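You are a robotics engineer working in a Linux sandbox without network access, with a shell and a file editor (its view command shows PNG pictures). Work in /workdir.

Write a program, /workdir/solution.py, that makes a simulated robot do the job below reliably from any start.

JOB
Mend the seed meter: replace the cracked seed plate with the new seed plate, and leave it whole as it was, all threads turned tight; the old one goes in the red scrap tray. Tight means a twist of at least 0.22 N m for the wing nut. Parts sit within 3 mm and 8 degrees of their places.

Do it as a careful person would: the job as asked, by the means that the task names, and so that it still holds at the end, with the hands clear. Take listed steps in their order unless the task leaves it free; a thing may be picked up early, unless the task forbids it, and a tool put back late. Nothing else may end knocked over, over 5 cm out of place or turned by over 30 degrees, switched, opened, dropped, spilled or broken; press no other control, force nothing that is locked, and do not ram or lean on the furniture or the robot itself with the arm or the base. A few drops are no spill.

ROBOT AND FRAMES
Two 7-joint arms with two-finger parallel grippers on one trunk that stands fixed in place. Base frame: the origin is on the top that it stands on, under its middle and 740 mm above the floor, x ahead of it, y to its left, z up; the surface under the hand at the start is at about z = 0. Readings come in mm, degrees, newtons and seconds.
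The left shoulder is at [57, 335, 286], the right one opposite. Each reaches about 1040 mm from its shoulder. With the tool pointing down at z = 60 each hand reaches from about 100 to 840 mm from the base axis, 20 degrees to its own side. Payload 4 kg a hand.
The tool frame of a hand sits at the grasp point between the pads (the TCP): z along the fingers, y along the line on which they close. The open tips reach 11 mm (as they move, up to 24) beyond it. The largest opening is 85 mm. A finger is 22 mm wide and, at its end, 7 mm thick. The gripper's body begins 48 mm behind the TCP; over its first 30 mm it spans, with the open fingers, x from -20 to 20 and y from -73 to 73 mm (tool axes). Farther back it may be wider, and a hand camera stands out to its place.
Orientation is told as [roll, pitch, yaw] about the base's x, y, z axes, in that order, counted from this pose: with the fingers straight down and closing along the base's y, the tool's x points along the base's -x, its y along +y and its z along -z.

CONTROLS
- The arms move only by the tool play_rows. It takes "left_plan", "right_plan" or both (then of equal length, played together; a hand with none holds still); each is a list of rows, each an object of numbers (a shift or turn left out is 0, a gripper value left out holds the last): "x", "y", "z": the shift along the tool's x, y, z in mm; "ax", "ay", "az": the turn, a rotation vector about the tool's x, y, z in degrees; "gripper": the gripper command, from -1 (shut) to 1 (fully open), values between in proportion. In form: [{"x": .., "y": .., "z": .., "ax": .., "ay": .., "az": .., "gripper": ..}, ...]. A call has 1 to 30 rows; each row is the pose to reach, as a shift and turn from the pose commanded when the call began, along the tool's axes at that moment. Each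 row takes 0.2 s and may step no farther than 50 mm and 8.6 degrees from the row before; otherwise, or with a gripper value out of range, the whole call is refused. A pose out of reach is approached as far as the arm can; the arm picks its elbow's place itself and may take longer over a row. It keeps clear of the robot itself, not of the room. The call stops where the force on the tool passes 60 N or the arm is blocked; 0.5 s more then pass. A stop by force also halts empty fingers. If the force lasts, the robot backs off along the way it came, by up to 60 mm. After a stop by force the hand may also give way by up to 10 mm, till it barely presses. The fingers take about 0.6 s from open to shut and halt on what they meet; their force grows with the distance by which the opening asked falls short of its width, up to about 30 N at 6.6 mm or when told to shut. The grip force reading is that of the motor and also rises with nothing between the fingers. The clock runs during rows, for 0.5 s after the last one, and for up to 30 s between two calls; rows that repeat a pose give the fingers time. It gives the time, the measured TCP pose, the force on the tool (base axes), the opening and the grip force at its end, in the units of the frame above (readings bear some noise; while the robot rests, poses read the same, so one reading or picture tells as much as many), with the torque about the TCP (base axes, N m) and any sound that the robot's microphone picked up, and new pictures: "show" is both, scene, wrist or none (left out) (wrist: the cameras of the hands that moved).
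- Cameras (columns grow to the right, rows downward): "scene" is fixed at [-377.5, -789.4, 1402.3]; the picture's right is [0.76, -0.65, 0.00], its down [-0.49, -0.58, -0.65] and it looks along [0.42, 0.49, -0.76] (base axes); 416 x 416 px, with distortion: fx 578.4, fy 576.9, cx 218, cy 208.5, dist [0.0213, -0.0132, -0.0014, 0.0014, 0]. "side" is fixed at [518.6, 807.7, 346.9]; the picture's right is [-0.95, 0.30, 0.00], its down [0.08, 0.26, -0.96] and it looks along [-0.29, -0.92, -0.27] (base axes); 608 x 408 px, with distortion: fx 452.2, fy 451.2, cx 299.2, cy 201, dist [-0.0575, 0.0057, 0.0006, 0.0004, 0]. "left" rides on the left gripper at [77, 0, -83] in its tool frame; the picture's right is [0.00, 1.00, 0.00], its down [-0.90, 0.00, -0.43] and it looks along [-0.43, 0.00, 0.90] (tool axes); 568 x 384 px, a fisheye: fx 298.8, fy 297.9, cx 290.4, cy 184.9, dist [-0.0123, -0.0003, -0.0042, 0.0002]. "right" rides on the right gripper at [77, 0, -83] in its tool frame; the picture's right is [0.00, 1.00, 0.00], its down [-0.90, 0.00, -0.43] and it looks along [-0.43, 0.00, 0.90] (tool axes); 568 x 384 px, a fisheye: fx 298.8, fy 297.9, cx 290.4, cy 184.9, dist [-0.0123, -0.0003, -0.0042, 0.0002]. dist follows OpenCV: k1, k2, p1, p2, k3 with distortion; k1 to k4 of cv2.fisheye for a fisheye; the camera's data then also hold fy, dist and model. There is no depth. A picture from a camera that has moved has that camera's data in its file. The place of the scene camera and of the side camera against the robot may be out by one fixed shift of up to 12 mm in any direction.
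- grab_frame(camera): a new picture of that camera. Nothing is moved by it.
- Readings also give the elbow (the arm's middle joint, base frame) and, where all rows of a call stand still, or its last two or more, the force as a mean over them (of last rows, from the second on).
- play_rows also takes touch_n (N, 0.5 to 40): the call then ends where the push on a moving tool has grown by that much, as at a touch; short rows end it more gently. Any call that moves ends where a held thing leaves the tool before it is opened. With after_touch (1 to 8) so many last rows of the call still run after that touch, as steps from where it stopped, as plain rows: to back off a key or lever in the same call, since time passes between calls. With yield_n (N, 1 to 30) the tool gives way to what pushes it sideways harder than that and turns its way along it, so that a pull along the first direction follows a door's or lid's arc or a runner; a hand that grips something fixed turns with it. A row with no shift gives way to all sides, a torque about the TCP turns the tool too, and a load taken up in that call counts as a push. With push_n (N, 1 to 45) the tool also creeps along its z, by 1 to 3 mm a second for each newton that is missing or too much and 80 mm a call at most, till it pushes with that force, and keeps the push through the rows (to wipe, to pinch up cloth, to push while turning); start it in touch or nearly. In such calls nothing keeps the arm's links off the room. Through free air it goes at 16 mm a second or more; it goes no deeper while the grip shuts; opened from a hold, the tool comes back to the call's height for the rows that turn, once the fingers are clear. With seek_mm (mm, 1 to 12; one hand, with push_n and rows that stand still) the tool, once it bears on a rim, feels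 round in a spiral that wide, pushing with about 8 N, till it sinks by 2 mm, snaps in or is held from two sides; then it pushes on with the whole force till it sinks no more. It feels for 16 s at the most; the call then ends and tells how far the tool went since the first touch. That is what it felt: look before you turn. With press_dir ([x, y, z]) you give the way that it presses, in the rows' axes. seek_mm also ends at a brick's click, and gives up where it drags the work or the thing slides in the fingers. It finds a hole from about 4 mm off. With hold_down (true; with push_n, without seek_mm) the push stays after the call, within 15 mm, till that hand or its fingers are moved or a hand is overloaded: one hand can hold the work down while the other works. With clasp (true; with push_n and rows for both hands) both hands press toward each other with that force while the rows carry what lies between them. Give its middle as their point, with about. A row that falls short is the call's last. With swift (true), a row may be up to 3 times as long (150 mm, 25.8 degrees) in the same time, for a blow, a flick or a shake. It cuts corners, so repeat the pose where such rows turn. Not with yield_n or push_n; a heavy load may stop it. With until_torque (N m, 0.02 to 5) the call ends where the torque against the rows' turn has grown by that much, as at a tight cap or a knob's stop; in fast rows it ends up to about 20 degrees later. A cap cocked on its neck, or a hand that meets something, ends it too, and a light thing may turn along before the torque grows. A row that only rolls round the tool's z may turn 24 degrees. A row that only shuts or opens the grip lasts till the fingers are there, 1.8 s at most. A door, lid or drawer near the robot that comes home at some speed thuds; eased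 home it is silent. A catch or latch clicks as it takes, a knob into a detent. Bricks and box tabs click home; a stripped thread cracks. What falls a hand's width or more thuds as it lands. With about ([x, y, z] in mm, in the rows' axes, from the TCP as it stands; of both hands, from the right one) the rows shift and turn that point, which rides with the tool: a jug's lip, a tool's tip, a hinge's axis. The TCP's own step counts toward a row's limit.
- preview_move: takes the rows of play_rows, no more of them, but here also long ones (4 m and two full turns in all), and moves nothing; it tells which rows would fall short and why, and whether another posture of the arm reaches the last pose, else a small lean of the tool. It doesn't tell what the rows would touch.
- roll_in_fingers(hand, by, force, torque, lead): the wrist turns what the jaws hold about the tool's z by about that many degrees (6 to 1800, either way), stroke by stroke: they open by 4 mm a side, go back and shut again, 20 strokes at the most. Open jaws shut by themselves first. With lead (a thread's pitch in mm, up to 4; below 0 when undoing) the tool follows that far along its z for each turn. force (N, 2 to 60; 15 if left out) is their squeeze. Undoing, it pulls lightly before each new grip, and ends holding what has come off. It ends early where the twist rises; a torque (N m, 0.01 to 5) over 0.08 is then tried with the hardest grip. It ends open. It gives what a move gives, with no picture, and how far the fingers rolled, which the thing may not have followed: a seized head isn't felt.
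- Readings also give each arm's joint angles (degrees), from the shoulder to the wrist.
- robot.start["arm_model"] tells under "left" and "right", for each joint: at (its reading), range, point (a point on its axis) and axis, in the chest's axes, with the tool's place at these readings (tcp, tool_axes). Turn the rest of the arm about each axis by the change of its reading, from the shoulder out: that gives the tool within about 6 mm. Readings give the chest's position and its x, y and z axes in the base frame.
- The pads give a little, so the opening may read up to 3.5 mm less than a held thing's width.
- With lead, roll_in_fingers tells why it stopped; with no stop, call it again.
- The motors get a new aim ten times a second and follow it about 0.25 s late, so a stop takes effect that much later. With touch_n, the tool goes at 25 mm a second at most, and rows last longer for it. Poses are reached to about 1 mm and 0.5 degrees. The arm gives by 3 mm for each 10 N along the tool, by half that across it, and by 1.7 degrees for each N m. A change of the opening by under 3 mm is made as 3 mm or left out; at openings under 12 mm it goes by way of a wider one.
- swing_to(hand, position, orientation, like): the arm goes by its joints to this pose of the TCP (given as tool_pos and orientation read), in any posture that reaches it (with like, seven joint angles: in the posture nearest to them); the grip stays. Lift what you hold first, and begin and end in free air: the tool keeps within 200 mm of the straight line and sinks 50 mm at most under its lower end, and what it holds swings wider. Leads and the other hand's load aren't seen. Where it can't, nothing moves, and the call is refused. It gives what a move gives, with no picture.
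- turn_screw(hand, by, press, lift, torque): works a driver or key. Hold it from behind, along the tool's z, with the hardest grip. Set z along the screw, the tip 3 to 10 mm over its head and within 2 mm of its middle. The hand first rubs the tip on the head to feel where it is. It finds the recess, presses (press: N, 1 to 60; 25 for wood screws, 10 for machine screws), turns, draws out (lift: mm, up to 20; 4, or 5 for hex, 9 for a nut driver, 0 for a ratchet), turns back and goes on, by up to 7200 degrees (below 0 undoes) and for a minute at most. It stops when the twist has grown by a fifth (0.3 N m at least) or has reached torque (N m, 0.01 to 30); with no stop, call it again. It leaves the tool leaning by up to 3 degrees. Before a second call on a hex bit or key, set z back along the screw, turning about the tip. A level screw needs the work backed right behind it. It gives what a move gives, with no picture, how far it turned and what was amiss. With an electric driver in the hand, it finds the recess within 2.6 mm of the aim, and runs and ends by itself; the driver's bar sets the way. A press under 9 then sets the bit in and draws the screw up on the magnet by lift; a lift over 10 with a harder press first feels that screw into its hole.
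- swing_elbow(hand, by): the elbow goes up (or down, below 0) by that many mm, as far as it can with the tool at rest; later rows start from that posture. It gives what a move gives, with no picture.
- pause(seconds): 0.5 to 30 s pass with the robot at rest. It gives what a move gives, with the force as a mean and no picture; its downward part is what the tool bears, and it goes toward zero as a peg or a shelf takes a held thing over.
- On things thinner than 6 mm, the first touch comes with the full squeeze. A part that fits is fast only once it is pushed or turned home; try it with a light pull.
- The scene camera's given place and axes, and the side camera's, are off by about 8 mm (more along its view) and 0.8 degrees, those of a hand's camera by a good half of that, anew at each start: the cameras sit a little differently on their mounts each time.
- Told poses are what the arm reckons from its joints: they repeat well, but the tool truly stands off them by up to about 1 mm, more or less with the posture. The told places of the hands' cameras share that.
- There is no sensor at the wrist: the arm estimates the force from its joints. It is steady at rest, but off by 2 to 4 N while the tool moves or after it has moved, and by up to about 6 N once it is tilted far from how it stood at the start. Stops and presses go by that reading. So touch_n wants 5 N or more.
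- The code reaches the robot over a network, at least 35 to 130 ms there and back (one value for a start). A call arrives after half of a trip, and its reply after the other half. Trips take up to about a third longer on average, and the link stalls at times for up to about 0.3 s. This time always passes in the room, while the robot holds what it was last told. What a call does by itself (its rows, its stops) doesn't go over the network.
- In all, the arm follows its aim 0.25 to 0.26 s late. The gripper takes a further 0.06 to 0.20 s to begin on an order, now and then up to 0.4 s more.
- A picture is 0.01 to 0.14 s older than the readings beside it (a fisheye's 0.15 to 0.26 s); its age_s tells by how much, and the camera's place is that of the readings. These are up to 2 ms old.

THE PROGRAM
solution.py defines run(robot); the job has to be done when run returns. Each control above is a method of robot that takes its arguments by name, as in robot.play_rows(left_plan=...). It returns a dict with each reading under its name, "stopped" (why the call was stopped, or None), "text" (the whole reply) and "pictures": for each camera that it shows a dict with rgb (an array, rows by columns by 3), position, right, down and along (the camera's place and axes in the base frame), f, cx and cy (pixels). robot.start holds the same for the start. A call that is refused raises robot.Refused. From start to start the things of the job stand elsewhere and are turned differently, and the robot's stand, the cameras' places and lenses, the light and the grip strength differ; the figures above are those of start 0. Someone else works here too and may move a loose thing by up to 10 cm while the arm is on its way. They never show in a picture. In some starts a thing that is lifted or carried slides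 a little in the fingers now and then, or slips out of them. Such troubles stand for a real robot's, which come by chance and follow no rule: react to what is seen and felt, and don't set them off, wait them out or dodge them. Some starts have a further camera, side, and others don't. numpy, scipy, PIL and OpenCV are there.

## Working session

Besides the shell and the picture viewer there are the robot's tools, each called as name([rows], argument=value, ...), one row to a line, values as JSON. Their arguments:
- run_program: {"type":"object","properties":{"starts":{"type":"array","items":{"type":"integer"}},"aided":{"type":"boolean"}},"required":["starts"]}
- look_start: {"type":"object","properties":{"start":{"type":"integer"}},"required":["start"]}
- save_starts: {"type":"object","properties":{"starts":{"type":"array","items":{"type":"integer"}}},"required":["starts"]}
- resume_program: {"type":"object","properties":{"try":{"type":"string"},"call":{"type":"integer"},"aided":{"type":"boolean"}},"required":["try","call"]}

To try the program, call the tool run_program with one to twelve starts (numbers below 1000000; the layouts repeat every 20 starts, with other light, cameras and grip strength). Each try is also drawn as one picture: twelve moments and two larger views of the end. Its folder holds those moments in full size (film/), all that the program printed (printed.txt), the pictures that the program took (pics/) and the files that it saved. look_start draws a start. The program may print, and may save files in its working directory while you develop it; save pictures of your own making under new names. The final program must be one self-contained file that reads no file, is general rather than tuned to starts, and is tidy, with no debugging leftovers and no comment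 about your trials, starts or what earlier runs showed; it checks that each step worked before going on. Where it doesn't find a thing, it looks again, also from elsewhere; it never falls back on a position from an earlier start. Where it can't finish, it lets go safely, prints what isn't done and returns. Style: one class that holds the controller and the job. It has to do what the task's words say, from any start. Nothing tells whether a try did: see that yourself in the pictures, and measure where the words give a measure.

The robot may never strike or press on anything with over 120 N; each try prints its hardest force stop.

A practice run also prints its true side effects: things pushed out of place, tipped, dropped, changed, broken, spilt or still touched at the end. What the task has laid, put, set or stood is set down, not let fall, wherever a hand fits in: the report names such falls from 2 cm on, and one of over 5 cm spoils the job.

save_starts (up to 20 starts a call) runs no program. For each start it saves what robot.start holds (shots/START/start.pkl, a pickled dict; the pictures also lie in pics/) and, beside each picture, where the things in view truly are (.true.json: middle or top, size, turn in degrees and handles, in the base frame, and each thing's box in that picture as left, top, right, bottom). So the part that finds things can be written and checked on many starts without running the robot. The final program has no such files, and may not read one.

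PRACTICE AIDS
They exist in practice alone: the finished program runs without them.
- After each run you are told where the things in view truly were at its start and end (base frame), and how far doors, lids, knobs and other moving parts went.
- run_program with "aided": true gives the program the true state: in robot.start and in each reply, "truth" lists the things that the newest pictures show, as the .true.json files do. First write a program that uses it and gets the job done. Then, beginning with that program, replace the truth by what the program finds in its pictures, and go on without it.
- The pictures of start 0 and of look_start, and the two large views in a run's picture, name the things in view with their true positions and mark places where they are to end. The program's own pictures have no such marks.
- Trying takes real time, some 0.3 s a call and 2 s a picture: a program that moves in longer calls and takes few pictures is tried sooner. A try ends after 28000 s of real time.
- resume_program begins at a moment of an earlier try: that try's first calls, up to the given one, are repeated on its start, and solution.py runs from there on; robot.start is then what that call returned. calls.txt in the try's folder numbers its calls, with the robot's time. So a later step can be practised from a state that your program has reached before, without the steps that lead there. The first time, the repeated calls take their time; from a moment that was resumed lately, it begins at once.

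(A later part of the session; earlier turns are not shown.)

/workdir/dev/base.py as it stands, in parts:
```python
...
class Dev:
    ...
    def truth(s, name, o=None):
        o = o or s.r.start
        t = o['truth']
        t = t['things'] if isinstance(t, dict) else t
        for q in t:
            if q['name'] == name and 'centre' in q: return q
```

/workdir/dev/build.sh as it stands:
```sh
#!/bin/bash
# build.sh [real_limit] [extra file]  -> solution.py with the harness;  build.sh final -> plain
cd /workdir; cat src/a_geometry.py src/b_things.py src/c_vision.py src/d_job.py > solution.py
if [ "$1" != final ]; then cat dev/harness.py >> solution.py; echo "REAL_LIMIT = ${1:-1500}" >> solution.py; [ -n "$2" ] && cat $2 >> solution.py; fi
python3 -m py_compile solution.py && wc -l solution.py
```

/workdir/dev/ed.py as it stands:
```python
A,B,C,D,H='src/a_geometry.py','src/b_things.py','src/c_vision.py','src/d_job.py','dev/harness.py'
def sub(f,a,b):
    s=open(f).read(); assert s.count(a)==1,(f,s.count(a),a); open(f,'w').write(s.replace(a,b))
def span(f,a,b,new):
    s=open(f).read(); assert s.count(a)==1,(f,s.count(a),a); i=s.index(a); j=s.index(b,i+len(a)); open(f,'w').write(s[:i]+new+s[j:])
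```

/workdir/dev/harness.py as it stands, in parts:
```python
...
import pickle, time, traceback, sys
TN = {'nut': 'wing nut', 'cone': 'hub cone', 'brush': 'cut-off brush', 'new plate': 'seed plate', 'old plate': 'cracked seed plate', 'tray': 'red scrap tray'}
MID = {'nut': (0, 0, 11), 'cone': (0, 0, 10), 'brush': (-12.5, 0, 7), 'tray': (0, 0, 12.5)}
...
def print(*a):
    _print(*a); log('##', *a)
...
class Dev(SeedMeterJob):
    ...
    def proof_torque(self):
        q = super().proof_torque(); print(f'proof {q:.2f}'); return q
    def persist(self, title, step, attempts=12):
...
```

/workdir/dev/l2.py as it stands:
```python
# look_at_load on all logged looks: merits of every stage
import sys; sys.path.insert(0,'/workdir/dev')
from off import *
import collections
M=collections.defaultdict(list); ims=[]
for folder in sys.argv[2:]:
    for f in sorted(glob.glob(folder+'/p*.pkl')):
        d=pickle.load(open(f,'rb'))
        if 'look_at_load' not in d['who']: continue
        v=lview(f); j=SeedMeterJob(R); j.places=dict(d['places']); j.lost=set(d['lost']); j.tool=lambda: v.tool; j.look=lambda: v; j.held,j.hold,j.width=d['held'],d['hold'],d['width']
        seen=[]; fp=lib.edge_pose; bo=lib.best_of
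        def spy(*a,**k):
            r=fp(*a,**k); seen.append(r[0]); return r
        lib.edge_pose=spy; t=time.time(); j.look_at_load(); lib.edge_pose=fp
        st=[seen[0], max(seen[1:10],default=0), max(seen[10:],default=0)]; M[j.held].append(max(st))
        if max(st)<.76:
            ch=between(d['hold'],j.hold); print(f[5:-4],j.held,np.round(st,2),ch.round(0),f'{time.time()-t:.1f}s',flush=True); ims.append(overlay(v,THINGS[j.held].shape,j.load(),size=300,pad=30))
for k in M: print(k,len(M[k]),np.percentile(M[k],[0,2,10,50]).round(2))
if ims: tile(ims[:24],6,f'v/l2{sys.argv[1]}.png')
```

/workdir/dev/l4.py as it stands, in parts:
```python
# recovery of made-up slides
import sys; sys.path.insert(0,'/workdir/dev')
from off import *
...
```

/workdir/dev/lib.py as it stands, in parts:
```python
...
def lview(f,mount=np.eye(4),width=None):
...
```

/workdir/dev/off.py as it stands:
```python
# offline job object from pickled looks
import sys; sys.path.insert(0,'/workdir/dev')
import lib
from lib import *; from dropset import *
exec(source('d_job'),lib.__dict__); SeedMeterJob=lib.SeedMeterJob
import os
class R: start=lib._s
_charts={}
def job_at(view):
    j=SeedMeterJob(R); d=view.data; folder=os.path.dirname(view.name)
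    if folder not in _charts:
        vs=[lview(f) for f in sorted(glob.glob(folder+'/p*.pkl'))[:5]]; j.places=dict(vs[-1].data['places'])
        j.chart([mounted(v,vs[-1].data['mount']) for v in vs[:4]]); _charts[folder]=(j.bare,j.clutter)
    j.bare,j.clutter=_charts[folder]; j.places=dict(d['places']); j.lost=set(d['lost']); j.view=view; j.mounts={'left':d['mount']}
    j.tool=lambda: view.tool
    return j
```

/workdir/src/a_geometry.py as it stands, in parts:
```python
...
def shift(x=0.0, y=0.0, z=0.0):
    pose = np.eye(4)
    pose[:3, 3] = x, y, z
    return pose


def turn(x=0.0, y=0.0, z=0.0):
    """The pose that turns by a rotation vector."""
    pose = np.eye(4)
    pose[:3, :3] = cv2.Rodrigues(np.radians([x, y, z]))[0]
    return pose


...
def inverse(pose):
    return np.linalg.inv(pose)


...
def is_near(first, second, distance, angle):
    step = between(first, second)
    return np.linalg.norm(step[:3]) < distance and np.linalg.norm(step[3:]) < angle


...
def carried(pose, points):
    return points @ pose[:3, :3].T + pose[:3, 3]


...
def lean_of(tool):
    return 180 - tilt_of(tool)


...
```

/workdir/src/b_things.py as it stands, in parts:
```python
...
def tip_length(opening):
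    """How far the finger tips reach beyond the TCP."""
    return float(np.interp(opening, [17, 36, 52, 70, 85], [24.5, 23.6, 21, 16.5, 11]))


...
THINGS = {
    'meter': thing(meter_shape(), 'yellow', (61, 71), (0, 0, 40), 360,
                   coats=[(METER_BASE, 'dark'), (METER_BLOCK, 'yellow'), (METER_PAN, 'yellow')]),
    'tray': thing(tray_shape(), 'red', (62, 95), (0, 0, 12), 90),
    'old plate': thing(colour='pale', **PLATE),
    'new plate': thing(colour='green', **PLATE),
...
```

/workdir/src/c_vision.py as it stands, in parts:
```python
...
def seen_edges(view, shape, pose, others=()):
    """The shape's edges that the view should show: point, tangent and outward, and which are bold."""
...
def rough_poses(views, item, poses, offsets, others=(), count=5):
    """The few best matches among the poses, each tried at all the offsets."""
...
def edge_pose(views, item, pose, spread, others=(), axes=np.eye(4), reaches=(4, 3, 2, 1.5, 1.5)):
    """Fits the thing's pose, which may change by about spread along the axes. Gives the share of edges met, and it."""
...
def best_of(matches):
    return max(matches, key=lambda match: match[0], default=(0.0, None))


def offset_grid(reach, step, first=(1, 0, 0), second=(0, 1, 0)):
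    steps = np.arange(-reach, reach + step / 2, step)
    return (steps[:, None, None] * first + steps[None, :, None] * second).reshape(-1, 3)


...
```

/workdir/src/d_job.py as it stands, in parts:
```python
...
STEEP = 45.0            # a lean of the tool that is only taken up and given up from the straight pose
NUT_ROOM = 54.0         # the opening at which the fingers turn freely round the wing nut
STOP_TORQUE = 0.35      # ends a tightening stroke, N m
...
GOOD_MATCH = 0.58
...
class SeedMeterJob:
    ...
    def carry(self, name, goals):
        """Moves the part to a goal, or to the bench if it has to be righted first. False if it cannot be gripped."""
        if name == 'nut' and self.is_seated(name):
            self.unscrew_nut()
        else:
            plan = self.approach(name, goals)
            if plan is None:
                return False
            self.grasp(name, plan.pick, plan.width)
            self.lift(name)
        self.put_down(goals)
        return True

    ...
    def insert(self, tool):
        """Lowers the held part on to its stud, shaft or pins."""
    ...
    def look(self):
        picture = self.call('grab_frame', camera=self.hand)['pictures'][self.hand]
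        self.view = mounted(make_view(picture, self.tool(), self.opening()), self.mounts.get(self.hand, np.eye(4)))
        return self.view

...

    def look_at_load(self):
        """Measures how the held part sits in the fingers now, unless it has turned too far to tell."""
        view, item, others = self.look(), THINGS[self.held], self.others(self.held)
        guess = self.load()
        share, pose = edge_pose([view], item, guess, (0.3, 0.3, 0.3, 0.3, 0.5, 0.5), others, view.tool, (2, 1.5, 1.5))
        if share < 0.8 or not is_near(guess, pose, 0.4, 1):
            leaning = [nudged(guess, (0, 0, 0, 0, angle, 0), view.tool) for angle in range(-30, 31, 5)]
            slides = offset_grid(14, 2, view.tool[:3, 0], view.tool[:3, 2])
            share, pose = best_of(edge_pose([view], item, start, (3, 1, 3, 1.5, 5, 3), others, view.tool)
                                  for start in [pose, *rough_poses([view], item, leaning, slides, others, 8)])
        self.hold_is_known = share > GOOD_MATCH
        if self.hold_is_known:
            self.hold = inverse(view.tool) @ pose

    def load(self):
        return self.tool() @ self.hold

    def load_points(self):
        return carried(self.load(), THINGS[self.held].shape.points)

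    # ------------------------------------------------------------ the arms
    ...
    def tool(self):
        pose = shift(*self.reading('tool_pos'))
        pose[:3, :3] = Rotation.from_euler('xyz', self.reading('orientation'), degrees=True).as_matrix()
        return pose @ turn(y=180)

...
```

```bash
cd /workdir; cat > /tmp/e.py <<'EOF'
import sys; sys.path.insert(0,'/workdir/dev')
from ed import *
span(D,"    def look_at_load(self):","    def load(self):",'''    def look_at_load(self):
        """Measures how the held part sits in the fingers now, unless it has turned too far to tell."""
        view, item, others = self.look(), THINGS[self.held], self.others(self.held)
        guess, tips = self.load(), view.tool @ shift(z=tip_length(self.width) - 6)

        def fit(start):
            return edge_pose([view], item, start, (3, 0.5, 3, 1, 5, 2), others, view.tool)

        share, pose = edge_pose([view], item, guess, (0.3, 0.3, 0.3, 0.3, 0.5, 0.5), others, view.tool, (2, 1.5, 1.5))
        if share < 0.8 or not is_near(guess, pose, 0.4, 1):
            slid = [tips @ shift(z=z) @ turn(y=angle) @ inverse(tips) @ guess
                    for z in range(-4, 13, 4) for angle in range(-30, 31, 6)]
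            offsets = offset_grid(8, 1, view.tool[:3, 0], view.tool[:3, 2] / 3)
            share, pose = best_of(map(fit, [pose, *rough_poses([view], item, slid, offsets, others, 8)]))
            share, pose = fit(fit(pose)[1])
        self.hold_is_known = share > GOOD_MATCH
        if self.hold_is_known:
            self.hold = inverse(view.tool) @ pose

''')
EOF
python3 /tmp/e.py
export OMP_NUM_THREADS=1; (timeout 570 python3 dev/l4.py runs/022_start4[0-2,4-9] > v/g2a.txt 2>&1 & timeout 570 python3 dev/l4.py runs/021_start2* runs/021_start33 > v/g2b.txt 2>&1; wait); tail -n 30 v/g2a.txt; tail -n 30 v/g2b.txt
```

```text
022_start41/p086 brush [ -0.   1. -21.] True [  3.   0.   8.   0. -47.  -0.]
022_start41/p144 brush [ -1.   8. -27.] True [  6.  -0.   8.   0. -55.   0.]
022_start42/p131 brush [ -1.  -2. -23.] True [  3.  -0.   7.   0. -46.  -0.]
022_start44/p185 brush [  2.   9. -25.] True [ 5. -0. -2.  0. 50.  0.]
022_start44/p227 nut [-3.  7. -0.] True [-1.  0.  1. -0.  0. -0.]
022_start46/p091 brush [  1.   5. -26.] True [ 2. -0. -2.  0. 53.  0.]
022_start47/p052 nut [-2.  8. -0.] True [-1. -1.  1. -0.  0.  0.]
022_start47/p052 nut [ -2.   3. -19.] True [-1. -1.  1. -0.  1.  0.]
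022_start47/p052 nut [-4.  9. 21.] True [-1. -1.  2. -0.  1.  0.]
022_start48/p090 brush [  2.   9. -20.] True [  0.  -0.   4.   0. -44.  -1.]
022_start48/p090 brush [ -3.   6. -13.] True [  0.  -0.   4.   0. -44.  -1.]
nut [77  0  4]
cone [81  0  0]
brush [74  0  7]
old plate [30  0  0]
new plate [81  0  0]
time 0.5824439505399284
021_start21/p052 nut [ 4.  2. -4.] True [-1. -1.  2.  0. -0.  0.]
021_start21/p052 nut [3. 3. 3.] True [-1. -0.  1.  0. -0.  0.]
021_start21/p272 nut [ 2.  7. -0.] True [ 1.  0.  1. -0. -0.  0.]
021_start21/p272 nut [ 4.  6. 17.] True [ 1.  0.  1. -0. -0.  0.]
021_start21/p272 nut [ -2.   5. -17.] True [ 1.  0.  1. -0. -0.  0.]
021_start21/p342 nut [ 5.  1. -0.] True [ 1.  1.  2. -0.  1.  0.]
021_start21/p342 nut [-4.  1. 15.] True [ 1.  1.  2. -1.  0.  0.]
021_start21/p342 nut [ 2. -0. -7.] True [ 1.  1.  2. -0.  1.  0.]
021_start22/p235 brush [3. 6. 0.] True [ 1. -0.  1.  0. -1. -0.]
021_start22/p235 brush [  2.   5. -24.] True [ 1. -0.  1.  0. -1. -0.]
021_start22/p235 brush [ -0.   1. -21.] True [ 1. -0.  1.  0. -1. -0.]
021_start22/p339 brush [ -1.   8. -27.] True [ -2.  -0.   2.   0. -43.   0.]
021_start24/p275 brush [  2.   9. -25.] True [-0.  0.  4. -0. 48. -1.]
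021_start28/p171 brush [ -4.   4. -22.] True [  4.  -0.   8.  -0. -47.   1.]
021_start33/p158 brush [-3.  3. -0.] True [-1.  0. -2. -0.  1. -0.]
021_start33/p158 brush [ -1.  -1. -14.] True [-1.  0. -2. -0.  1. -0.]
021_start33/p158 brush [ -3.   2. -21.] True [-1.  0. -2. -0.  1. -0.]
nut [58  0  8]
cone [72  0  0]
brush [63  0  9]
old plate [30  0  0]
new plate [72  0  0]
time 0.5969315056617444
```

```bash
cd /workdir; cat > /tmp/e.py <<'EOF'
import sys; sys.path.insert(0,'/workdir/dev')
from ed import *
sub(D,"""            share, pose = best_of(map(fit, [pose, *rough_poses([view], item, slid, offsets, others, 8)]))
            share, pose = fit(fit(pose)[1])
""","""            fits = map(fit, [pose, *rough_poses([view], item, slid, offsets, others, 12)])
            share, pose = fit(max(fits, key=edges_met)[1])
""")
sub(D,"""        share, pose = edge_pose([view], item, guess, (0.3""","""        def edges_met(match):
            return match[0] * seen_edges(view, item.shape, match[1], others)[1].sum()

        share, pose = edge_pose([view], item, guess, (0.3""")
EOF
python3 /tmp/e.py
export OMP_NUM_THREADS=1; (timeout 570 python3 dev/l4.py runs/022_start4[0-2,4-9] > v/g2a.txt 2>&1 & timeout 570 python3 dev/l4.py runs/021_start2* runs/021_start33 > v/g2b.txt 2>&1; wait); tail -n 30 v/g2a.txt; tail -n 30 v/g2b.txt;  python3 dev/l2.py a runs/022_start43
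```

```text
nut [81  0  0]
cone [81  0  0]
brush [81  0  0]
old plate [30  0  0]
new plate [81  0  0]
time 0.683526548962135
021_start21/p052 nut [3. 3. 3.] True [-1. -0.  1.  0. -0.  0.]
021_start21/p342 nut [ 5.  1. -0.] True [ 1.  1.  2. -0.  1.  0.]
021_start21/p342 nut [-4.  1. 15.] True [ 1.  1.  2. -0.  0.  0.]
021_start21/p342 nut [ 2. -0. -7.] True [ 1.  1.  2. -0.  0.  0.]
021_start22/p235 brush [3. 6. 0.] True [ 1. -0.  1.  0. -1. -0.]
021_start22/p235 brush [  2.   5. -24.] True [ 1. -0.  1.  0. -1. -0.]
021_start25/p052 nut [ 3.  2. -8.] True [-1. -0.  1. -0.  1.  0.]
021_start33/p158 brush [-3.  3. -0.] True [-1.  0. -2. -0.  1. -0.]
021_start33/p158 brush [ -1.  -1. -14.] True [-1.  0. -1. -0.  1. -0.]
021_start33/p158 brush [ -3.   2. -21.] True [-1.  0. -2. -0.  1. -0.]
nut [61  0  5]
cone [72  0  0]
brush [67  0  5]
old plate [30  0  0]
new plate [72  0  0]
time 0.7142357895007501
022_start43/p119 brush [0.03 0.7  0.73] [ 12.   0.  -1.   0. -42.   0.] 0.5s
022_start43/p134 brush [0.18 0.62 0.46] [ 0.  0.  0. -0.  0. -0.] 0.5s
022_start43/p139 brush [0.65 0.72 0.63] [-12.  -0.  -0.  -0.   0.   0.] 0.5s
022_start43/p145 brush [0.   0.74 0.68] [ 0. -0.  3.  0.  5.  0.] 0.4s
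nut 1 [0.87 0.87 0.87 0.87]
cone 1 [0.95 0.95 0.95 0.95]
brush 12 [0.62 0.65 0.72 0.84]
```

```bash
cd /workdir; cat > /tmp/e.py <<'EOF'
import sys; sys.path.insert(0,'/workdir/dev')
from ed import *
span(D,"    def look_at_load(self):","    def load(self):",'''    def look_at_load(self):
        """Measures how the held part sits in the fingers now, unless it has turned too far to tell."""
        view, item, others = self.look(), THINGS[self.held], self.others(self.held)
        guess, tips = self.load(), view.tool @ shift(z=tip_length(self.width) - 6)

        def fit(start):
            """A fit counts for less if it leaves less of the outline to be seen."""
            share, pose = edge_pose([view], item, start, (3, 0.5, 3, 1, 5, 2), others, view.tool)
            shown, expected = (seen_edges(view, item.shape, place, others)[1].sum() + 1 for place in (pose, guess))
            return share * min(1, shown / expected), pose

        merit, pose = edge_pose([view], item, guess, (0.3, 0.3, 0.3, 0.3, 0.5, 0.5), others, view.tool, (2, 1.5, 1.5))
        if merit < 0.8 or not is_near(guess, pose, 0.4, 1):
            slid = [tips @ shift(z=z) @ turn(y=angle) @ inverse(tips) @ guess
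                    for z in range(-4, 13, 4) for angle in range(-30, 31, 6)]
            offsets = offset_grid(8, 1, view.tool[:3, 0], view.tool[:3, 2] / 3)
            merit, pose = fit(best_of(map(fit, [pose, *rough_poses([view], item, slid, offsets, others, 12)]))[1])
        self.hold_is_known = merit > 0.52
        if self.hold_is_known:
            self.hold = inverse(view.tool) @ pose

''')
EOF
python3 /tmp/e.py; sed -i 's/if max(st)<.76:/if max(st)<.76 or not j.hold_is_known or not is_near(d["hold"],j.hold,2,5):/; s/print(f\[5:-4\],j.held,np.round(st,2)/print(f[5:-4],j.held,j.hold_is_known,np.round(st,2)/' dev/l2.py
export OMP_NUM_THREADS=1; (timeout 570 python3 dev/l4.py runs/022_start4[0-2,4-9] > v/g2a.txt 2>&1 & timeout 570 python3 dev/l2.py a runs/022_* runs/021* runs/019* > v/g2b.txt 2>&1; wait); tail -n 30 v/g2a.txt; cat v/g2b.txt
```

```text
022_start41/p052 nut [-1.  7. -0.] True [-1. -0.  1. -0.  1.  0.]
022_start44/p227 nut [-3.  7. -0.] True [-1.  0.  1. -0.  0. -0.]
022_start44/p227 nut [ -2.  11. -13.] True [-1.  0.  1. -0.  0. -0.]
022_start47/p052 nut [ -2.   3. -19.] True [-1. -1.  2. -0.  1.  0.]
022_start47/p052 nut [-4.  9. 21.] True [-2. -1.  2. -0.  1.  0.]
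nut [76  0  5]
cone [81  0  0]
brush [81  0  0]
old plate [30  0  0]
new plate [81  0  0]
time 0.688336270003669
022_start43/p089 brush True [0.07 0.99 0.99] [  3.   0.  -7.   0. -18.  -1.] 0.6s
022_start43/p094 brush True [0.09 0.88 0.84] [ 13.   0.  -1.   1. -42.   0.] 0.6s
022_start43/p099 brush True [0.06 0.87 0.85] [ 14.   0.   1.   1. -43.   0.] 0.6s
022_start43/p104 brush True [0.03 0.85 0.83] [ 12.   0.  -1.   1. -42.   0.] 0.6s
022_start43/p109 brush True [0.   0.85 0.78] [ 12.   0.  -1.   1. -42.   0.] 0.6s
022_start43/p114 brush True [0.03 0.75 0.84] [ 12.   0.  -1.   0. -42.   0.] 0.7s
022_start43/p119 brush True [0.03 0.7  0.73] [ 12.   0.  -1.   0. -42.   0.] 0.6s
022_start43/p124 brush True [0.02 0.71 0.81] [ 12.   0.  -1.   0. -42.   0.] 0.6s
022_start43/p129 brush True [0.06 0.73 0.84] [ 12.   0.  -1.   0. -42.   0.] 0.7s
022_start43/p134 brush False [0.18 0.62 0.46] [ 0.  0.  0. -0.  0. -0.] 0.6s
022_start43/p139 brush True [0.65 0.72 0.72] [ 7.  0.  0. -0.  0. -0.] 0.6s
022_start43/p145 brush True [0.   0.74 0.68] [ 0. -0.  3.  0.  5.  0.] 0.5s
022_start44/p052 nut True [0.75 0.9  0.9 ] [-1. -1.  2.  0.  0.  0.] 0.6s
022_start45/p184 brush True [0.26 0.91 0.89] [ 0. -0. -3. -0. -5. -0.] 0.9s
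022_start48/p054 nut True [0.75 0.97 0.97] [-1. -1.  2.  0.  0.  0.] 0.9s
022_start49/p052 nut True [0.78 0.95 0.97] [-1. -1.  1. -0.  1.  0.] 0.6s
022_start49/p141 new plate True [0.22 0.91 0.9 ] [ 0. -0. -4. -0.  0. -0.] 1.1s
022_start50/p220 nut True [0.79 0.88 0.88] [-1. -0.  1. -0.  0.  0.] 0.6s
022_start51/p100 brush True [0.68 0.99 0.99] [-1.  1. -2.  0.  1. -0.] 0.9s
021_start12/p055 nut True [0.71 0.82 0.87] [-1. -1.  2.  0.  0.  0.] 0.6s
021_start12/p094 cone True [0.73 0.71 0.71] [ 0. -0. -0. -0.  0. -0.] 0.4s
021_start12/p414 nut True [0.2  0.94 0.92] [ 1.  0. -3. -0. -0. -0.] 0.6s
021_start21/p345 nut True [0.8  0.93 0.97] [ 1.  1.  2. -1.  1. -0.] 0.6s
021_start23/p199 brush True [0.32 0.98 0.97] [ -5.   0.  -3.   2. -10.  -1.] 0.6s
021_start26/p178 new plate True [0.2  0.95 0.93] [-0. -0. -2.  0.  0. -0.] 1.1s
021_start28/p107 nut True [0.32 0.54 0.56] [ -1.  -1. -11.   5. -13.   2.] 0.8s
021_start28/p628 nut False [0.21 0.33 0.33] [ 0. -0.  0. -0. -0. -0.] 0.7s
021_start33/p230 new plate True [0.15 0.87 0.89] [-0.  1. -6.  1.  0.  0.] 0.9s
021_start37/p055 nut True [0.35 0.87 0.85] [-1. -0.  3. -0. -1. -0.] 0.6s
019_start12/p055 nut True [0.7  0.86 0.89] [-2. -1.  3. -0.  1.  0.] 0.6s
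019_start12/p085 nut True [0.51 0.66 0.63] [ 0. -1. -1. -0. -0. -3.] 0.6s
019_start15/p251 cone True [0.1  0.97 0.97] [ 1.  0. -5. -0.  1. -0.] 0.7s
019_start16/p142 old plate True [0.17 0.89 0.87] [-0.  0. -6. -0. -0. -0.] 1.1s
019_start16/p516 nut False [0.19 0.37 0.35] [-0. -0.  0.  0. -0.  0.] 0.8s
019_start24/p072 nut False [0.2  0.4  0.39] [-0.  0.  0.  0.  0. -0.] 0.8s
019_start24/p077 nut False [0.17 0.2  0.17] [-0.  0.  0.  0.  0. -0.] 0.8s
019_start24/p082 nut False [0.13 0.23 0.23] [-0.  0.  0.  0.  0. -0.] 0.8s
019_start24/p259 new plate True [0.21 0.98 0.98] [ 0.  0. -5. -0. -0. -0.] 1.1s
nut 177 [0.2  0.38 0.82 0.9 ]
cone 173 [0.73 0.81 0.86 0.95]
brush 194 [0.62 0.79 0.83 0.91]
old plate 36 [0.85 0.86 0.87 0.93]
new plate 195 [0.8  0.83 0.87 0.93]
```

```bash
cd /workdir; cat > dev/l5.py <<'EOF'
# bias of the free in-hand fit, in tool axes, against the prior hold and the truth
import sys; sys.path.insert(0,'/workdir/dev')
from off import *
import collections
TN = {'nut': 'wing nut', 'cone': 'hub cone', 'brush': 'cut-off brush', 'new plate': 'seed plate', 'old plate': 'cracked seed plate'}
MID = {'nut': (0, 0, 11), 'cone': (0, 0, 10), 'brush': (-12.5, 0, 7)}
M=collections.defaultdict(list)
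for folder in sys.argv[1:]:
    n=collections.Counter()
    for f in sorted(glob.glob(folder+'/p*.pkl')):
        d=pickle.load(open(f,'rb'))
        if 'look_at_load' not in d['who'] or 'put_down' not in d['who'] and n[d['held']]>=3 or lean_of(d['hold'])>30: continue
        n[d['held']]+=1; v=lview(f); name=d['held']; item=THINGS[name]
        if TN[name] not in v.truth: continue
        guess=v.tool@d['hold']; pose=guess
        for k in range(3): s,pose=edge_pose([v],item,pose,(3,.5,3,1,5,2),(),v.tool)
        c=np.array(v.truth[TN[name]]['centre']); m=np.array(MID.get(name,(0,0,11.)))
        a,b=[(carried(p,m)-c)@v.tool[:3,:3] for p in (guess,pose)]
        if s>.7 and np.linalg.norm(a)<3: M[name].append(np.r_[a,b,b-a])
for k in M: print(k,len(M[k]),'\n mean',np.mean(M[k],0),'\n std ',np.std(M[k],0))
EOF
export OMP_NUM_THREADS=1; timeout 570 python3 dev/l5.py runs/021* runs/019* runs/020*
```

```text
nut 73 
 mean [-0.34  0.02  0.13 -0.07 -0.01 -0.23  0.28 -0.03 -0.36] 
 std  [0.86 0.72 0.77 0.63 0.75 0.46 0.49 0.27 0.68]
cone 60 
 mean [-0.13  0.1  -0.18  0.08  0.07 -0.58  0.21 -0.03 -0.39] 
 std  [0.73 0.66 0.49 0.71 0.75 0.39 0.3  0.3  0.42]
brush 62 
 mean [ 0.07 -0.05 -0.41 -0.1  -0.03 -0.08 -0.17  0.02  0.33] 
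 std  [0.73 0.62 0.63 0.66 0.64 0.38 0.48 0.23 0.53]
old plate 23 
 mean [-0.25  0.01 -0.18 -0.23 -0.02  0.03  0.02 -0.03  0.21] 
 std  [0.79 0.59 0.31 0.78 0.57 0.26 0.24 0.24 0.21]
new plate 61 
 mean [-0.48  0.19  0.13 -0.43  0.14  0.08  0.05 -0.06 -0.05] 
 std  [0.73 0.8  0.49 0.72 0.79 0.35 0.27 0.21 0.41]
```

```bash
cd /workdir; sed -i "s/q = super().proof_torque(); print(f'proof {q:.2f}'); return q/q = super().proof_torque(); log(f'   proof {q:.2f}'); return q/" dev/harness.py; dev/build.sh 2400
```

```text
1694 solution.py
```

run_program(starts=[43,52,53,54,55,56,57,58,59,60,61,62])

```text
start 43: the program ran to its end; ended at 603 s after 291 calls; force stops 0; side effects: none; picture: runs/023_start43/film.png
truly, at the start (base frame, mm): seed plate middle [129.0, 171.0, 11.0], turned -16.0 degrees; cut-off brush middle [354.0, -50.0, 51.0], turned -90.0 degrees; hub cone middle [290.0, -50.0, 68.0], turned -90.0 degrees; wing nut middle [290.0, -50.0, 89.0], turned -90.0 degrees; cracked seed plate middle [290.0, -50.0, 47.0], turned -90.0 degrees; red scrap tray top [310.0, -340.0, 4.0], turned -90.0 degrees; red scrap tray middle [310.0, -340.0, 13.0], turned -90.0 degrees; leaflet middle [572.0, -138.0, 133.0], turned -78.0 degrees; oil bottle middle [665.0, -550.0, 109.0], turned -84.0 degrees; squeeze bottle middle [642.0, -670.0, 86.0], turned -71.0 degrees
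truly, at the end (base frame, mm): seed plate middle [290.0, -49.0, 47.0], turned -30.0 degrees; cut-off brush middle [355.0, -50.0, 51.0], turned -90.0 degrees; hub cone middle [291.0, -51.0, 68.0], turned -85.0 degrees; wing nut middle [290.0, -50.0, 89.0], turned -29.0 degrees; cracked seed plate middle [312.0, -342.0, 15.0], turned -90.0 degrees; red scrap tray top [310.0, -340.0, 4.0], turned -90.0 degrees; leaflet middle [572.0, -138.0, 133.0], turned -78.0 degrees
The seed meter is mended.
sim 602.9 real 957 calls 291

start 52: the program ran to its end; ended at 661 s after 313 calls; force stops 0; side effects: none; picture: runs/023_start52/film.png
truly, at the start (base frame, mm): seed plate middle [14.0, 147.0, 11.0], turned -21.0 degrees; cut-off brush middle [305.0, 100.0, 51.0], turned -90.0 degrees; hub cone middle [240.0, 100.0, 68.0], turned -90.0 degrees; wing nut middle [240.0, 100.0, 89.0], turned -90.0 degrees; cracked seed plate middle [240.0, 100.0, 47.0], turned -90.0 degrees; red scrap tray top [260.0, -190.0, 4.0], turned -90.0 degrees; leaflet middle [491.0, -24.0, 133.0], turned -95.0 degrees; oil bottle middle [604.0, 720.0, 109.0], turned -113.0 degrees; red scrap tray middle [260.0, -190.0, 13.0], turned -90.0 degrees
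truly, at the end (base frame, mm): seed plate middle [240.0, 101.0, 47.0], turned -30.0 degrees; cut-off brush middle [304.0, 100.0, 51.0], turned -90.0 degrees; hub cone middle [240.0, 100.0, 68.0], turned -90.0 degrees; wing nut middle [240.0, 100.0, 89.0], turned 20.0 degrees; cracked seed plate middle [261.0, -191.0, 15.0], turned -90.0 degrees; red scrap tray top [260.0, -190.0, 4.0], turned -90.0 degrees; leaflet middle [491.0, -24.0, 133.0], turned -95.0 degrees
take off the brush: the brush slipped out of the fingers
The seed meter is mended.
sim 661.0 real 1030 calls 313

start 53: the program ran to its end; ended at 551 s after 262 calls; force stops 0; side effects: none; picture: runs/023_start53/film.png
truly, at the start (base frame, mm): seed plate middle [187.0, 157.0, 11.0], turned 156.0 degrees; cut-off brush middle [354.0, -100.0, 51.0], turned -90.0 degrees; hub cone middle [290.0, -100.0, 68.0], turned -90.0 degrees; wing nut middle [290.0, -100.0, 89.0], turned -90.0 degrees; cracked seed plate middle [290.0, -100.0, 47.0], turned -90.0 degrees; red scrap tray top [310.0, -390.0, 4.0], turned -90.0 degrees; leaflet middle [534.0, -184.0, 133.0], turned -91.0 degrees; red scrap tray middle [310.0, -390.0, 13.0], turned -90.0 degrees; oil bottle middle [665.0, -600.0, 109.0], turned -84.0 degrees
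truly, at the end (base frame, mm): seed plate middle [290.0, -100.0, 47.0], turned 150.0 degrees; cut-off brush middle [354.0, -100.0, 51.0], turned -90.0 degrees; hub cone middle [290.0, -100.0, 68.0], turned -90.0 degrees; wing nut middle [290.0, -100.0, 89.0], turned -16.0 degrees; cracked seed plate middle [310.0, -393.0, 15.0], turned -90.0 degrees; red scrap tray top [310.0, -390.0, 4.0], turned -90.0 degrees
The seed meter is mended.
sim 550.6 real 922 calls 262

start 54: the program ran to its end; ended at 590 s after 283 calls; force stops 0; side effects: none; picture: runs/023_start54/film.png
truly, at the start (base frame, mm): seed plate middle [217.0, 170.0, 11.0], turned -45.0 degrees; cut-off brush middle [354.0, 0.0, 51.0], turned -90.0 degrees; hub cone middle [290.0, 0.0, 68.0], turned -90.0 degrees; wing nut middle [290.0, 0.0, 89.0], turned -90.0 degrees; cracked seed plate middle [290.0, 0.0, 47.0], turned -90.0 degrees; red scrap tray top [310.0, -290.0, 4.0], turned -90.0 degrees; leaflet middle [570.0, 109.0, 133.0], turned -96.0 degrees; red scrap tray middle [310.0, -290.0, 13.0], turned -90.0 degrees; oil bottle middle [665.0, -500.0, 109.0], turned -84.0 degrees
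truly, at the end (base frame, mm): seed plate middle [290.0, 0.0, 47.0], turned -30.0 degrees; cut-off brush middle [354.0, -1.0, 51.0], turned -90.0 degrees; hub cone middle [289.0, 0.0, 68.0], turned -91.0 degrees; wing nut middle [290.0, 0.0, 89.0], turned -24.0 degrees; cracked seed plate middle [311.0, -290.0, 15.0], turned -90.0 degrees; red scrap tray top [310.0, -290.0, 4.0], turned -90.0 degrees; leaflet middle [570.0, 109.0, 133.0], turned -96.0 degrees
fit the new plate: the new plate slipped out of the fingers
The seed meter is mended.
sim 589.5 real 919 calls 283

start 55: the program ran to its end; ended at 537 s after 268 calls; force stops 0; side effects: none; picture: runs/023_start55/film.png
truly, at the start (base frame, mm): seed plate middle [199.0, 173.0, 11.0], turned 8.0 degrees; cut-off brush middle [254.0, -100.0, 51.0], turned -90.0 degrees; hub cone middle [190.0, -100.0, 68.0], turned -90.0 degrees; wing nut middle [190.0, -100.0, 89.0], turned -90.0 degrees; cracked seed plate middle [190.0, -100.0, 47.0], turned -90.0 degrees; red scrap tray top [210.0, -390.0, 4.0], turned -90.0 degrees; oil bottle middle [565.0, -600.0, 109.0], turned -84.0 degrees; leaflet middle [501.0, -38.0, 133.0], turned -88.0 degrees; squeeze bottle middle [542.0, -720.0, 86.0], turned -71.0 degrees; red scrap tray middle [210.0, -390.0, 13.0], turned -90.0 degrees
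truly, at the end (base frame, mm): seed plate middle [190.0, -100.0, 47.0], turned 30.0 degrees; cut-off brush middle [254.0, -100.0, 51.0], turned -90.0 degrees; hub cone middle [190.0, -99.0, 68.0], turned -90.0 degrees; wing nut middle [190.0, -100.0, 89.0], turned 20.0 degrees; cracked seed plate middle [211.0, -390.0, 15.0], turned -91.0 degrees; red scrap tray top [210.0, -390.0, 4.0], turned -90.0 degrees
The seed meter is mended.
sim 536.7 real 883 calls 268

start 56: the program ran to its end; ended at 522 s after 259 calls; force stops 0; side effects: none; picture: runs/023_start56/film.png
truly, at the start (base frame, mm): seed plate middle [278.0, 342.0, 11.0], turned -65.0 degrees; cut-off brush middle [355.0, 100.0, 51.0], turned -90.0 degrees; hub cone middle [290.0, 100.0, 68.0], turned -90.0 degrees; wing nut middle [290.0, 100.0, 89.0], turned -90.0 degrees; cracked seed plate middle [290.0, 100.0, 47.0], turned -90.0 degrees; red scrap tray top [310.0, -190.0, 4.0], turned -90.0 degrees; leaflet middle [550.0, 102.0, 133.0], turned -89.0 degrees; oil bottle middle [654.0, 720.0, 109.0], turned -113.0 degrees; red scrap tray middle [310.0, -190.0, 13.0], turned -90.0 degrees
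truly, at the end (base frame, mm): seed plate middle [290.0, 99.0, 47.0], turned -90.0 degrees; cut-off brush middle [354.0, 100.0, 51.0], turned -90.0 degrees; hub cone middle [290.0, 100.0, 68.0], turned -80.0 degrees; wing nut middle [290.0, 100.0, 89.0], turned -9.0 degrees; cracked seed plate middle [311.0, -188.0, 15.0], turned -90.0 degrees; red scrap tray top [310.0, -190.0, 4.0], turned -90.0 degrees; leaflet middle [550.0, 102.0, 133.0], turned -89.0 degrees
take off the cone: the cone slipped out of the fingers
The seed meter is mended.
sim 521.5 real 901 calls 259

start 57: the program ran to its end; ended at 605 s after 302 calls; force stops 0; side effects: none; picture: runs/023_start57/film.png
truly, at the start (base frame, mm): seed plate middle [230.0, 419.0, 11.0], turned -161.0 degrees; cut-off brush middle [254.0, 50.0, 51.0], turned -90.0 degrees; hub cone middle [190.0, 50.0, 68.0], turned -90.0 degrees; wing nut middle [190.0, 50.0, 89.0], turned -90.0 degrees; cracked seed plate middle [190.0, 50.0, 47.0], turned -90.0 degrees; red scrap tray top [210.0, -240.0, 4.0], turned -90.0 degrees; leaflet middle [449.0, 12.0, 133.0], turned -100.0 degrees; oil bottle middle [554.0, 670.0, 109.0], turned -113.0 degrees; red scrap tray middle [210.0, -240.0, 13.0], turned -90.0 degrees
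truly, at the end (base frame, mm): seed plate middle [190.0, 50.0, 47.0], turned -150.0 degrees; cut-off brush middle [254.0, 51.0, 51.0], turned -90.0 degrees; hub cone middle [190.0, 50.0, 68.0], turned -91.0 degrees; wing nut middle [190.0, 50.0, 89.0], turned -49.0 degrees; cracked seed plate middle [211.0, -239.0, 15.0], turned -60.0 degrees; red scrap tray top [210.0, -240.0, 4.0], turned -90.0 degrees; leaflet middle [449.0, 12.0, 133.0], turned -100.0 degrees
The seed meter is mended.
sim 604.9 real 1022 calls 302

start 58: the program ran to its end; ended at 578 s after 281 calls; force stops 0; side effects: none; picture: runs/023_start58/film.png
truly, at the start (base frame, mm): seed plate middle [196.0, 345.0, 11.0], turned 74.0 degrees; cut-off brush middle [254.0, 50.0, 51.0], turned -90.0 degrees; hub cone middle [190.0, 50.0, 68.0], turned -90.0 degrees; wing nut middle [190.0, 50.0, 89.0], turned -90.0 degrees; cracked seed plate middle [190.0, 50.0, 47.0], turned -90.0 degrees; red scrap tray top [210.0, -240.0, 4.0], turned -90.0 degrees; leaflet middle [458.0, 79.0, 133.0], turned -94.0 degrees; red scrap tray middle [210.0, -240.0, 13.0], turned -90.0 degrees; oil bottle middle [554.0, 670.0, 109.0], turned -113.0 degrees
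truly, at the end (base frame, mm): seed plate middle [189.0, 50.0, 47.0], turned 90.0 degrees; cut-off brush middle [254.0, 51.0, 51.0], turned -90.0 degrees; hub cone middle [190.0, 49.0, 68.0], turned -95.0 degrees; wing nut middle [190.0, 50.0, 89.0], turned 111.0 degrees; cracked seed plate middle [210.0, -242.0, 15.0], turned -60.0 degrees; red scrap tray top [210.0, -240.0, 4.0], turned -90.0 degrees; leaflet middle [458.0, 79.0, 133.0], turned -94.0 degrees
The seed meter is mended.
sim 578.2 real 919 calls 281

start 59: the program ran to its end; ended at 640 s after 335 calls; force stops 0; side effects: none; picture: runs/023_start59/film.png
truly, at the start (base frame, mm): seed plate middle [246.0, 278.0, 11.0], turned -60.0 degrees; cut-off brush middle [355.0, 50.0, 51.0], turned -90.0 degrees; hub cone middle [290.0, 50.0, 68.0], turned -90.0 degrees; wing nut middle [290.0, 50.0, 89.0], turned -90.0 degrees; cracked seed plate middle [290.0, 50.0, 47.0], turned -90.0 degrees; red scrap tray top [310.0, -240.0, 4.0], turned -90.0 degrees; leaflet middle [581.0, -41.0, 133.0], turned -89.0 degrees; red scrap tray middle [310.0, -240.0, 13.0], turned -90.0 degrees
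truly, at the end (base frame, mm): seed plate middle [290.0, 50.0, 47.0], turned -90.0 degrees; cut-off brush middle [354.0, 50.0, 51.0], turned -91.0 degrees; hub cone middle [290.0, 50.0, 68.0], turned -91.0 degrees; wing nut middle [290.0, 50.0, 89.0], turned 15.0 degrees; cracked seed plate middle [308.0, -242.0, 15.0], turned -90.0 degrees; red scrap tray top [310.0, -240.0, 4.0], turned -90.0 degrees; leaflet middle [581.0, -41.0, 133.0], turned -89.0 degrees
take off the wing nut: the nut slipped out of the fingers
put the cracked plate in the scrap tray: the old plate slipped out of the fingers
The seed meter is mended.
sim 640.5 real 1037 calls 335

start 60: the program ran to its end; ended at 762 s after 410 calls; force stops 0; side effects: none; picture: runs/023_start60/film.png
truly, at the start (base frame, mm): seed plate middle [243.0, 304.0, 11.0], turned 145.0 degrees; cut-off brush middle [355.0, 50.0, 51.0], turned -90.0 degrees; hub cone middle [290.0, 50.0, 68.0], turned -90.0 degrees; wing nut middle [290.0, 50.0, 89.0], turned -90.0 degrees; cracked seed plate middle [290.0, 50.0, 47.0], turned -90.0 degrees; red scrap tray top [310.0, -240.0, 4.0], turned -90.0 degrees; leaflet middle [601.0, -11.0, 133.0], turned -91.0 degrees; red scrap tray middle [310.0, -240.0, 13.0], turned -90.0 degrees
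truly, at the end (base frame, mm): seed plate middle [290.0, 51.0, 47.0], turned 150.0 degrees; cut-off brush middle [355.0, 50.0, 51.0], turned -90.0 degrees; hub cone middle [290.0, 49.0, 68.0], turned -91.0 degrees; wing nut middle [290.0, 50.0, 89.0], turned 13.0 degrees; cracked seed plate middle [311.0, -242.0, 15.0], turned -90.0 degrees; red scrap tray top [310.0, -240.0, 4.0], turned -90.0 degrees; red scrap tray middle [310.0, -240.0, 13.0], turned -90.0 degrees
take off the brush: the brush does not get to its place
take off the brush: the brush slipped out of the fingers
put the cracked plate in the scrap tray: the old plate slipped out of the fingers
The seed meter is mended.
sim 761.9 real 1201 calls 410

start 61: the program ran to its end; ended at 788 s after 374 calls; force stops 0; side effects: none; picture: runs/023_start61/film.png
truly, at the start (base frame, mm): seed plate middle [240.0, 218.0, 11.0], turned -43.0 degrees; cut-off brush middle [354.0, 0.0, 51.0], turned -90.0 degrees; hub cone middle [290.0, 0.0, 68.0], turned -90.0 degrees; wing nut middle [290.0, 0.0, 89.0], turned -90.0 degrees; cracked seed plate middle [290.0, 0.0, 47.0], turned -90.0 degrees; red scrap tray top [310.0, -290.0, 4.0], turned -90.0 degrees; leaflet middle [562.0, -122.0, 133.0], turned -90.0 degrees; red scrap tray middle [310.0, -290.0, 13.0], turned -90.0 degrees
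truly, at the end (base frame, mm): seed plate middle [291.0, 0.0, 47.0], turned -30.0 degrees; cut-off brush middle [354.0, 0.0, 51.0], turned -90.0 degrees; hub cone middle [290.0, 0.0, 68.0], turned -91.0 degrees; wing nut middle [290.0, 0.0, 89.0], turned 121.0 degrees; cracked seed plate middle [311.0, -292.0, 15.0], turned -90.0 degrees; red scrap tray top [310.0, -290.0, 4.0], turned -90.0 degrees
take off the wing nut: the nut slipped out of the fingers
take off the brush: the brush met something on the way down
put on and tighten the wing nut: the nut slipped out of the fingers
The seed meter is mended.
sim 787.8 real 1216 calls 374

start 62: the program ran to its end; ended at 529 s after 272 calls; force stops 0; side effects: none; picture: runs/023_start62/film.png
truly, at the start (base frame, mm): seed plate middle [242.0, 229.0, 11.0], turned 110.0 degrees; cut-off brush middle [354.0, 0.0, 51.0], turned -90.0 degrees; hub cone middle [290.0, 0.0, 68.0], turned -90.0 degrees; wing nut middle [290.0, 0.0, 89.0], turned -90.0 degrees; cracked seed plate middle [290.0, 0.0, 47.0], turned -90.0 degrees; red scrap tray top [310.0, -290.0, 4.0], turned -90.0 degrees; leaflet middle [592.0, -60.0, 133.0], turned -84.0 degrees; red scrap tray middle [310.0, -290.0, 13.0], turned -90.0 degrees
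truly, at the end (base frame, mm): seed plate middle [290.0, 0.0, 47.0], turned 90.0 degrees; cut-off brush middle [354.0, 1.0, 51.0], turned -90.0 degrees; hub cone middle [290.0, -1.0, 68.0], turned -90.0 degrees; wing nut middle [290.0, 0.0, 89.0], turned 0.0 degrees; cracked seed plate middle [309.0, -290.0, 15.0], turned -90.0 degrees; red scrap tray top [310.0, -290.0, 4.0], turned -90.0 degrees
The seed meter is mended.
sim 528.5 real 934 calls 272
```

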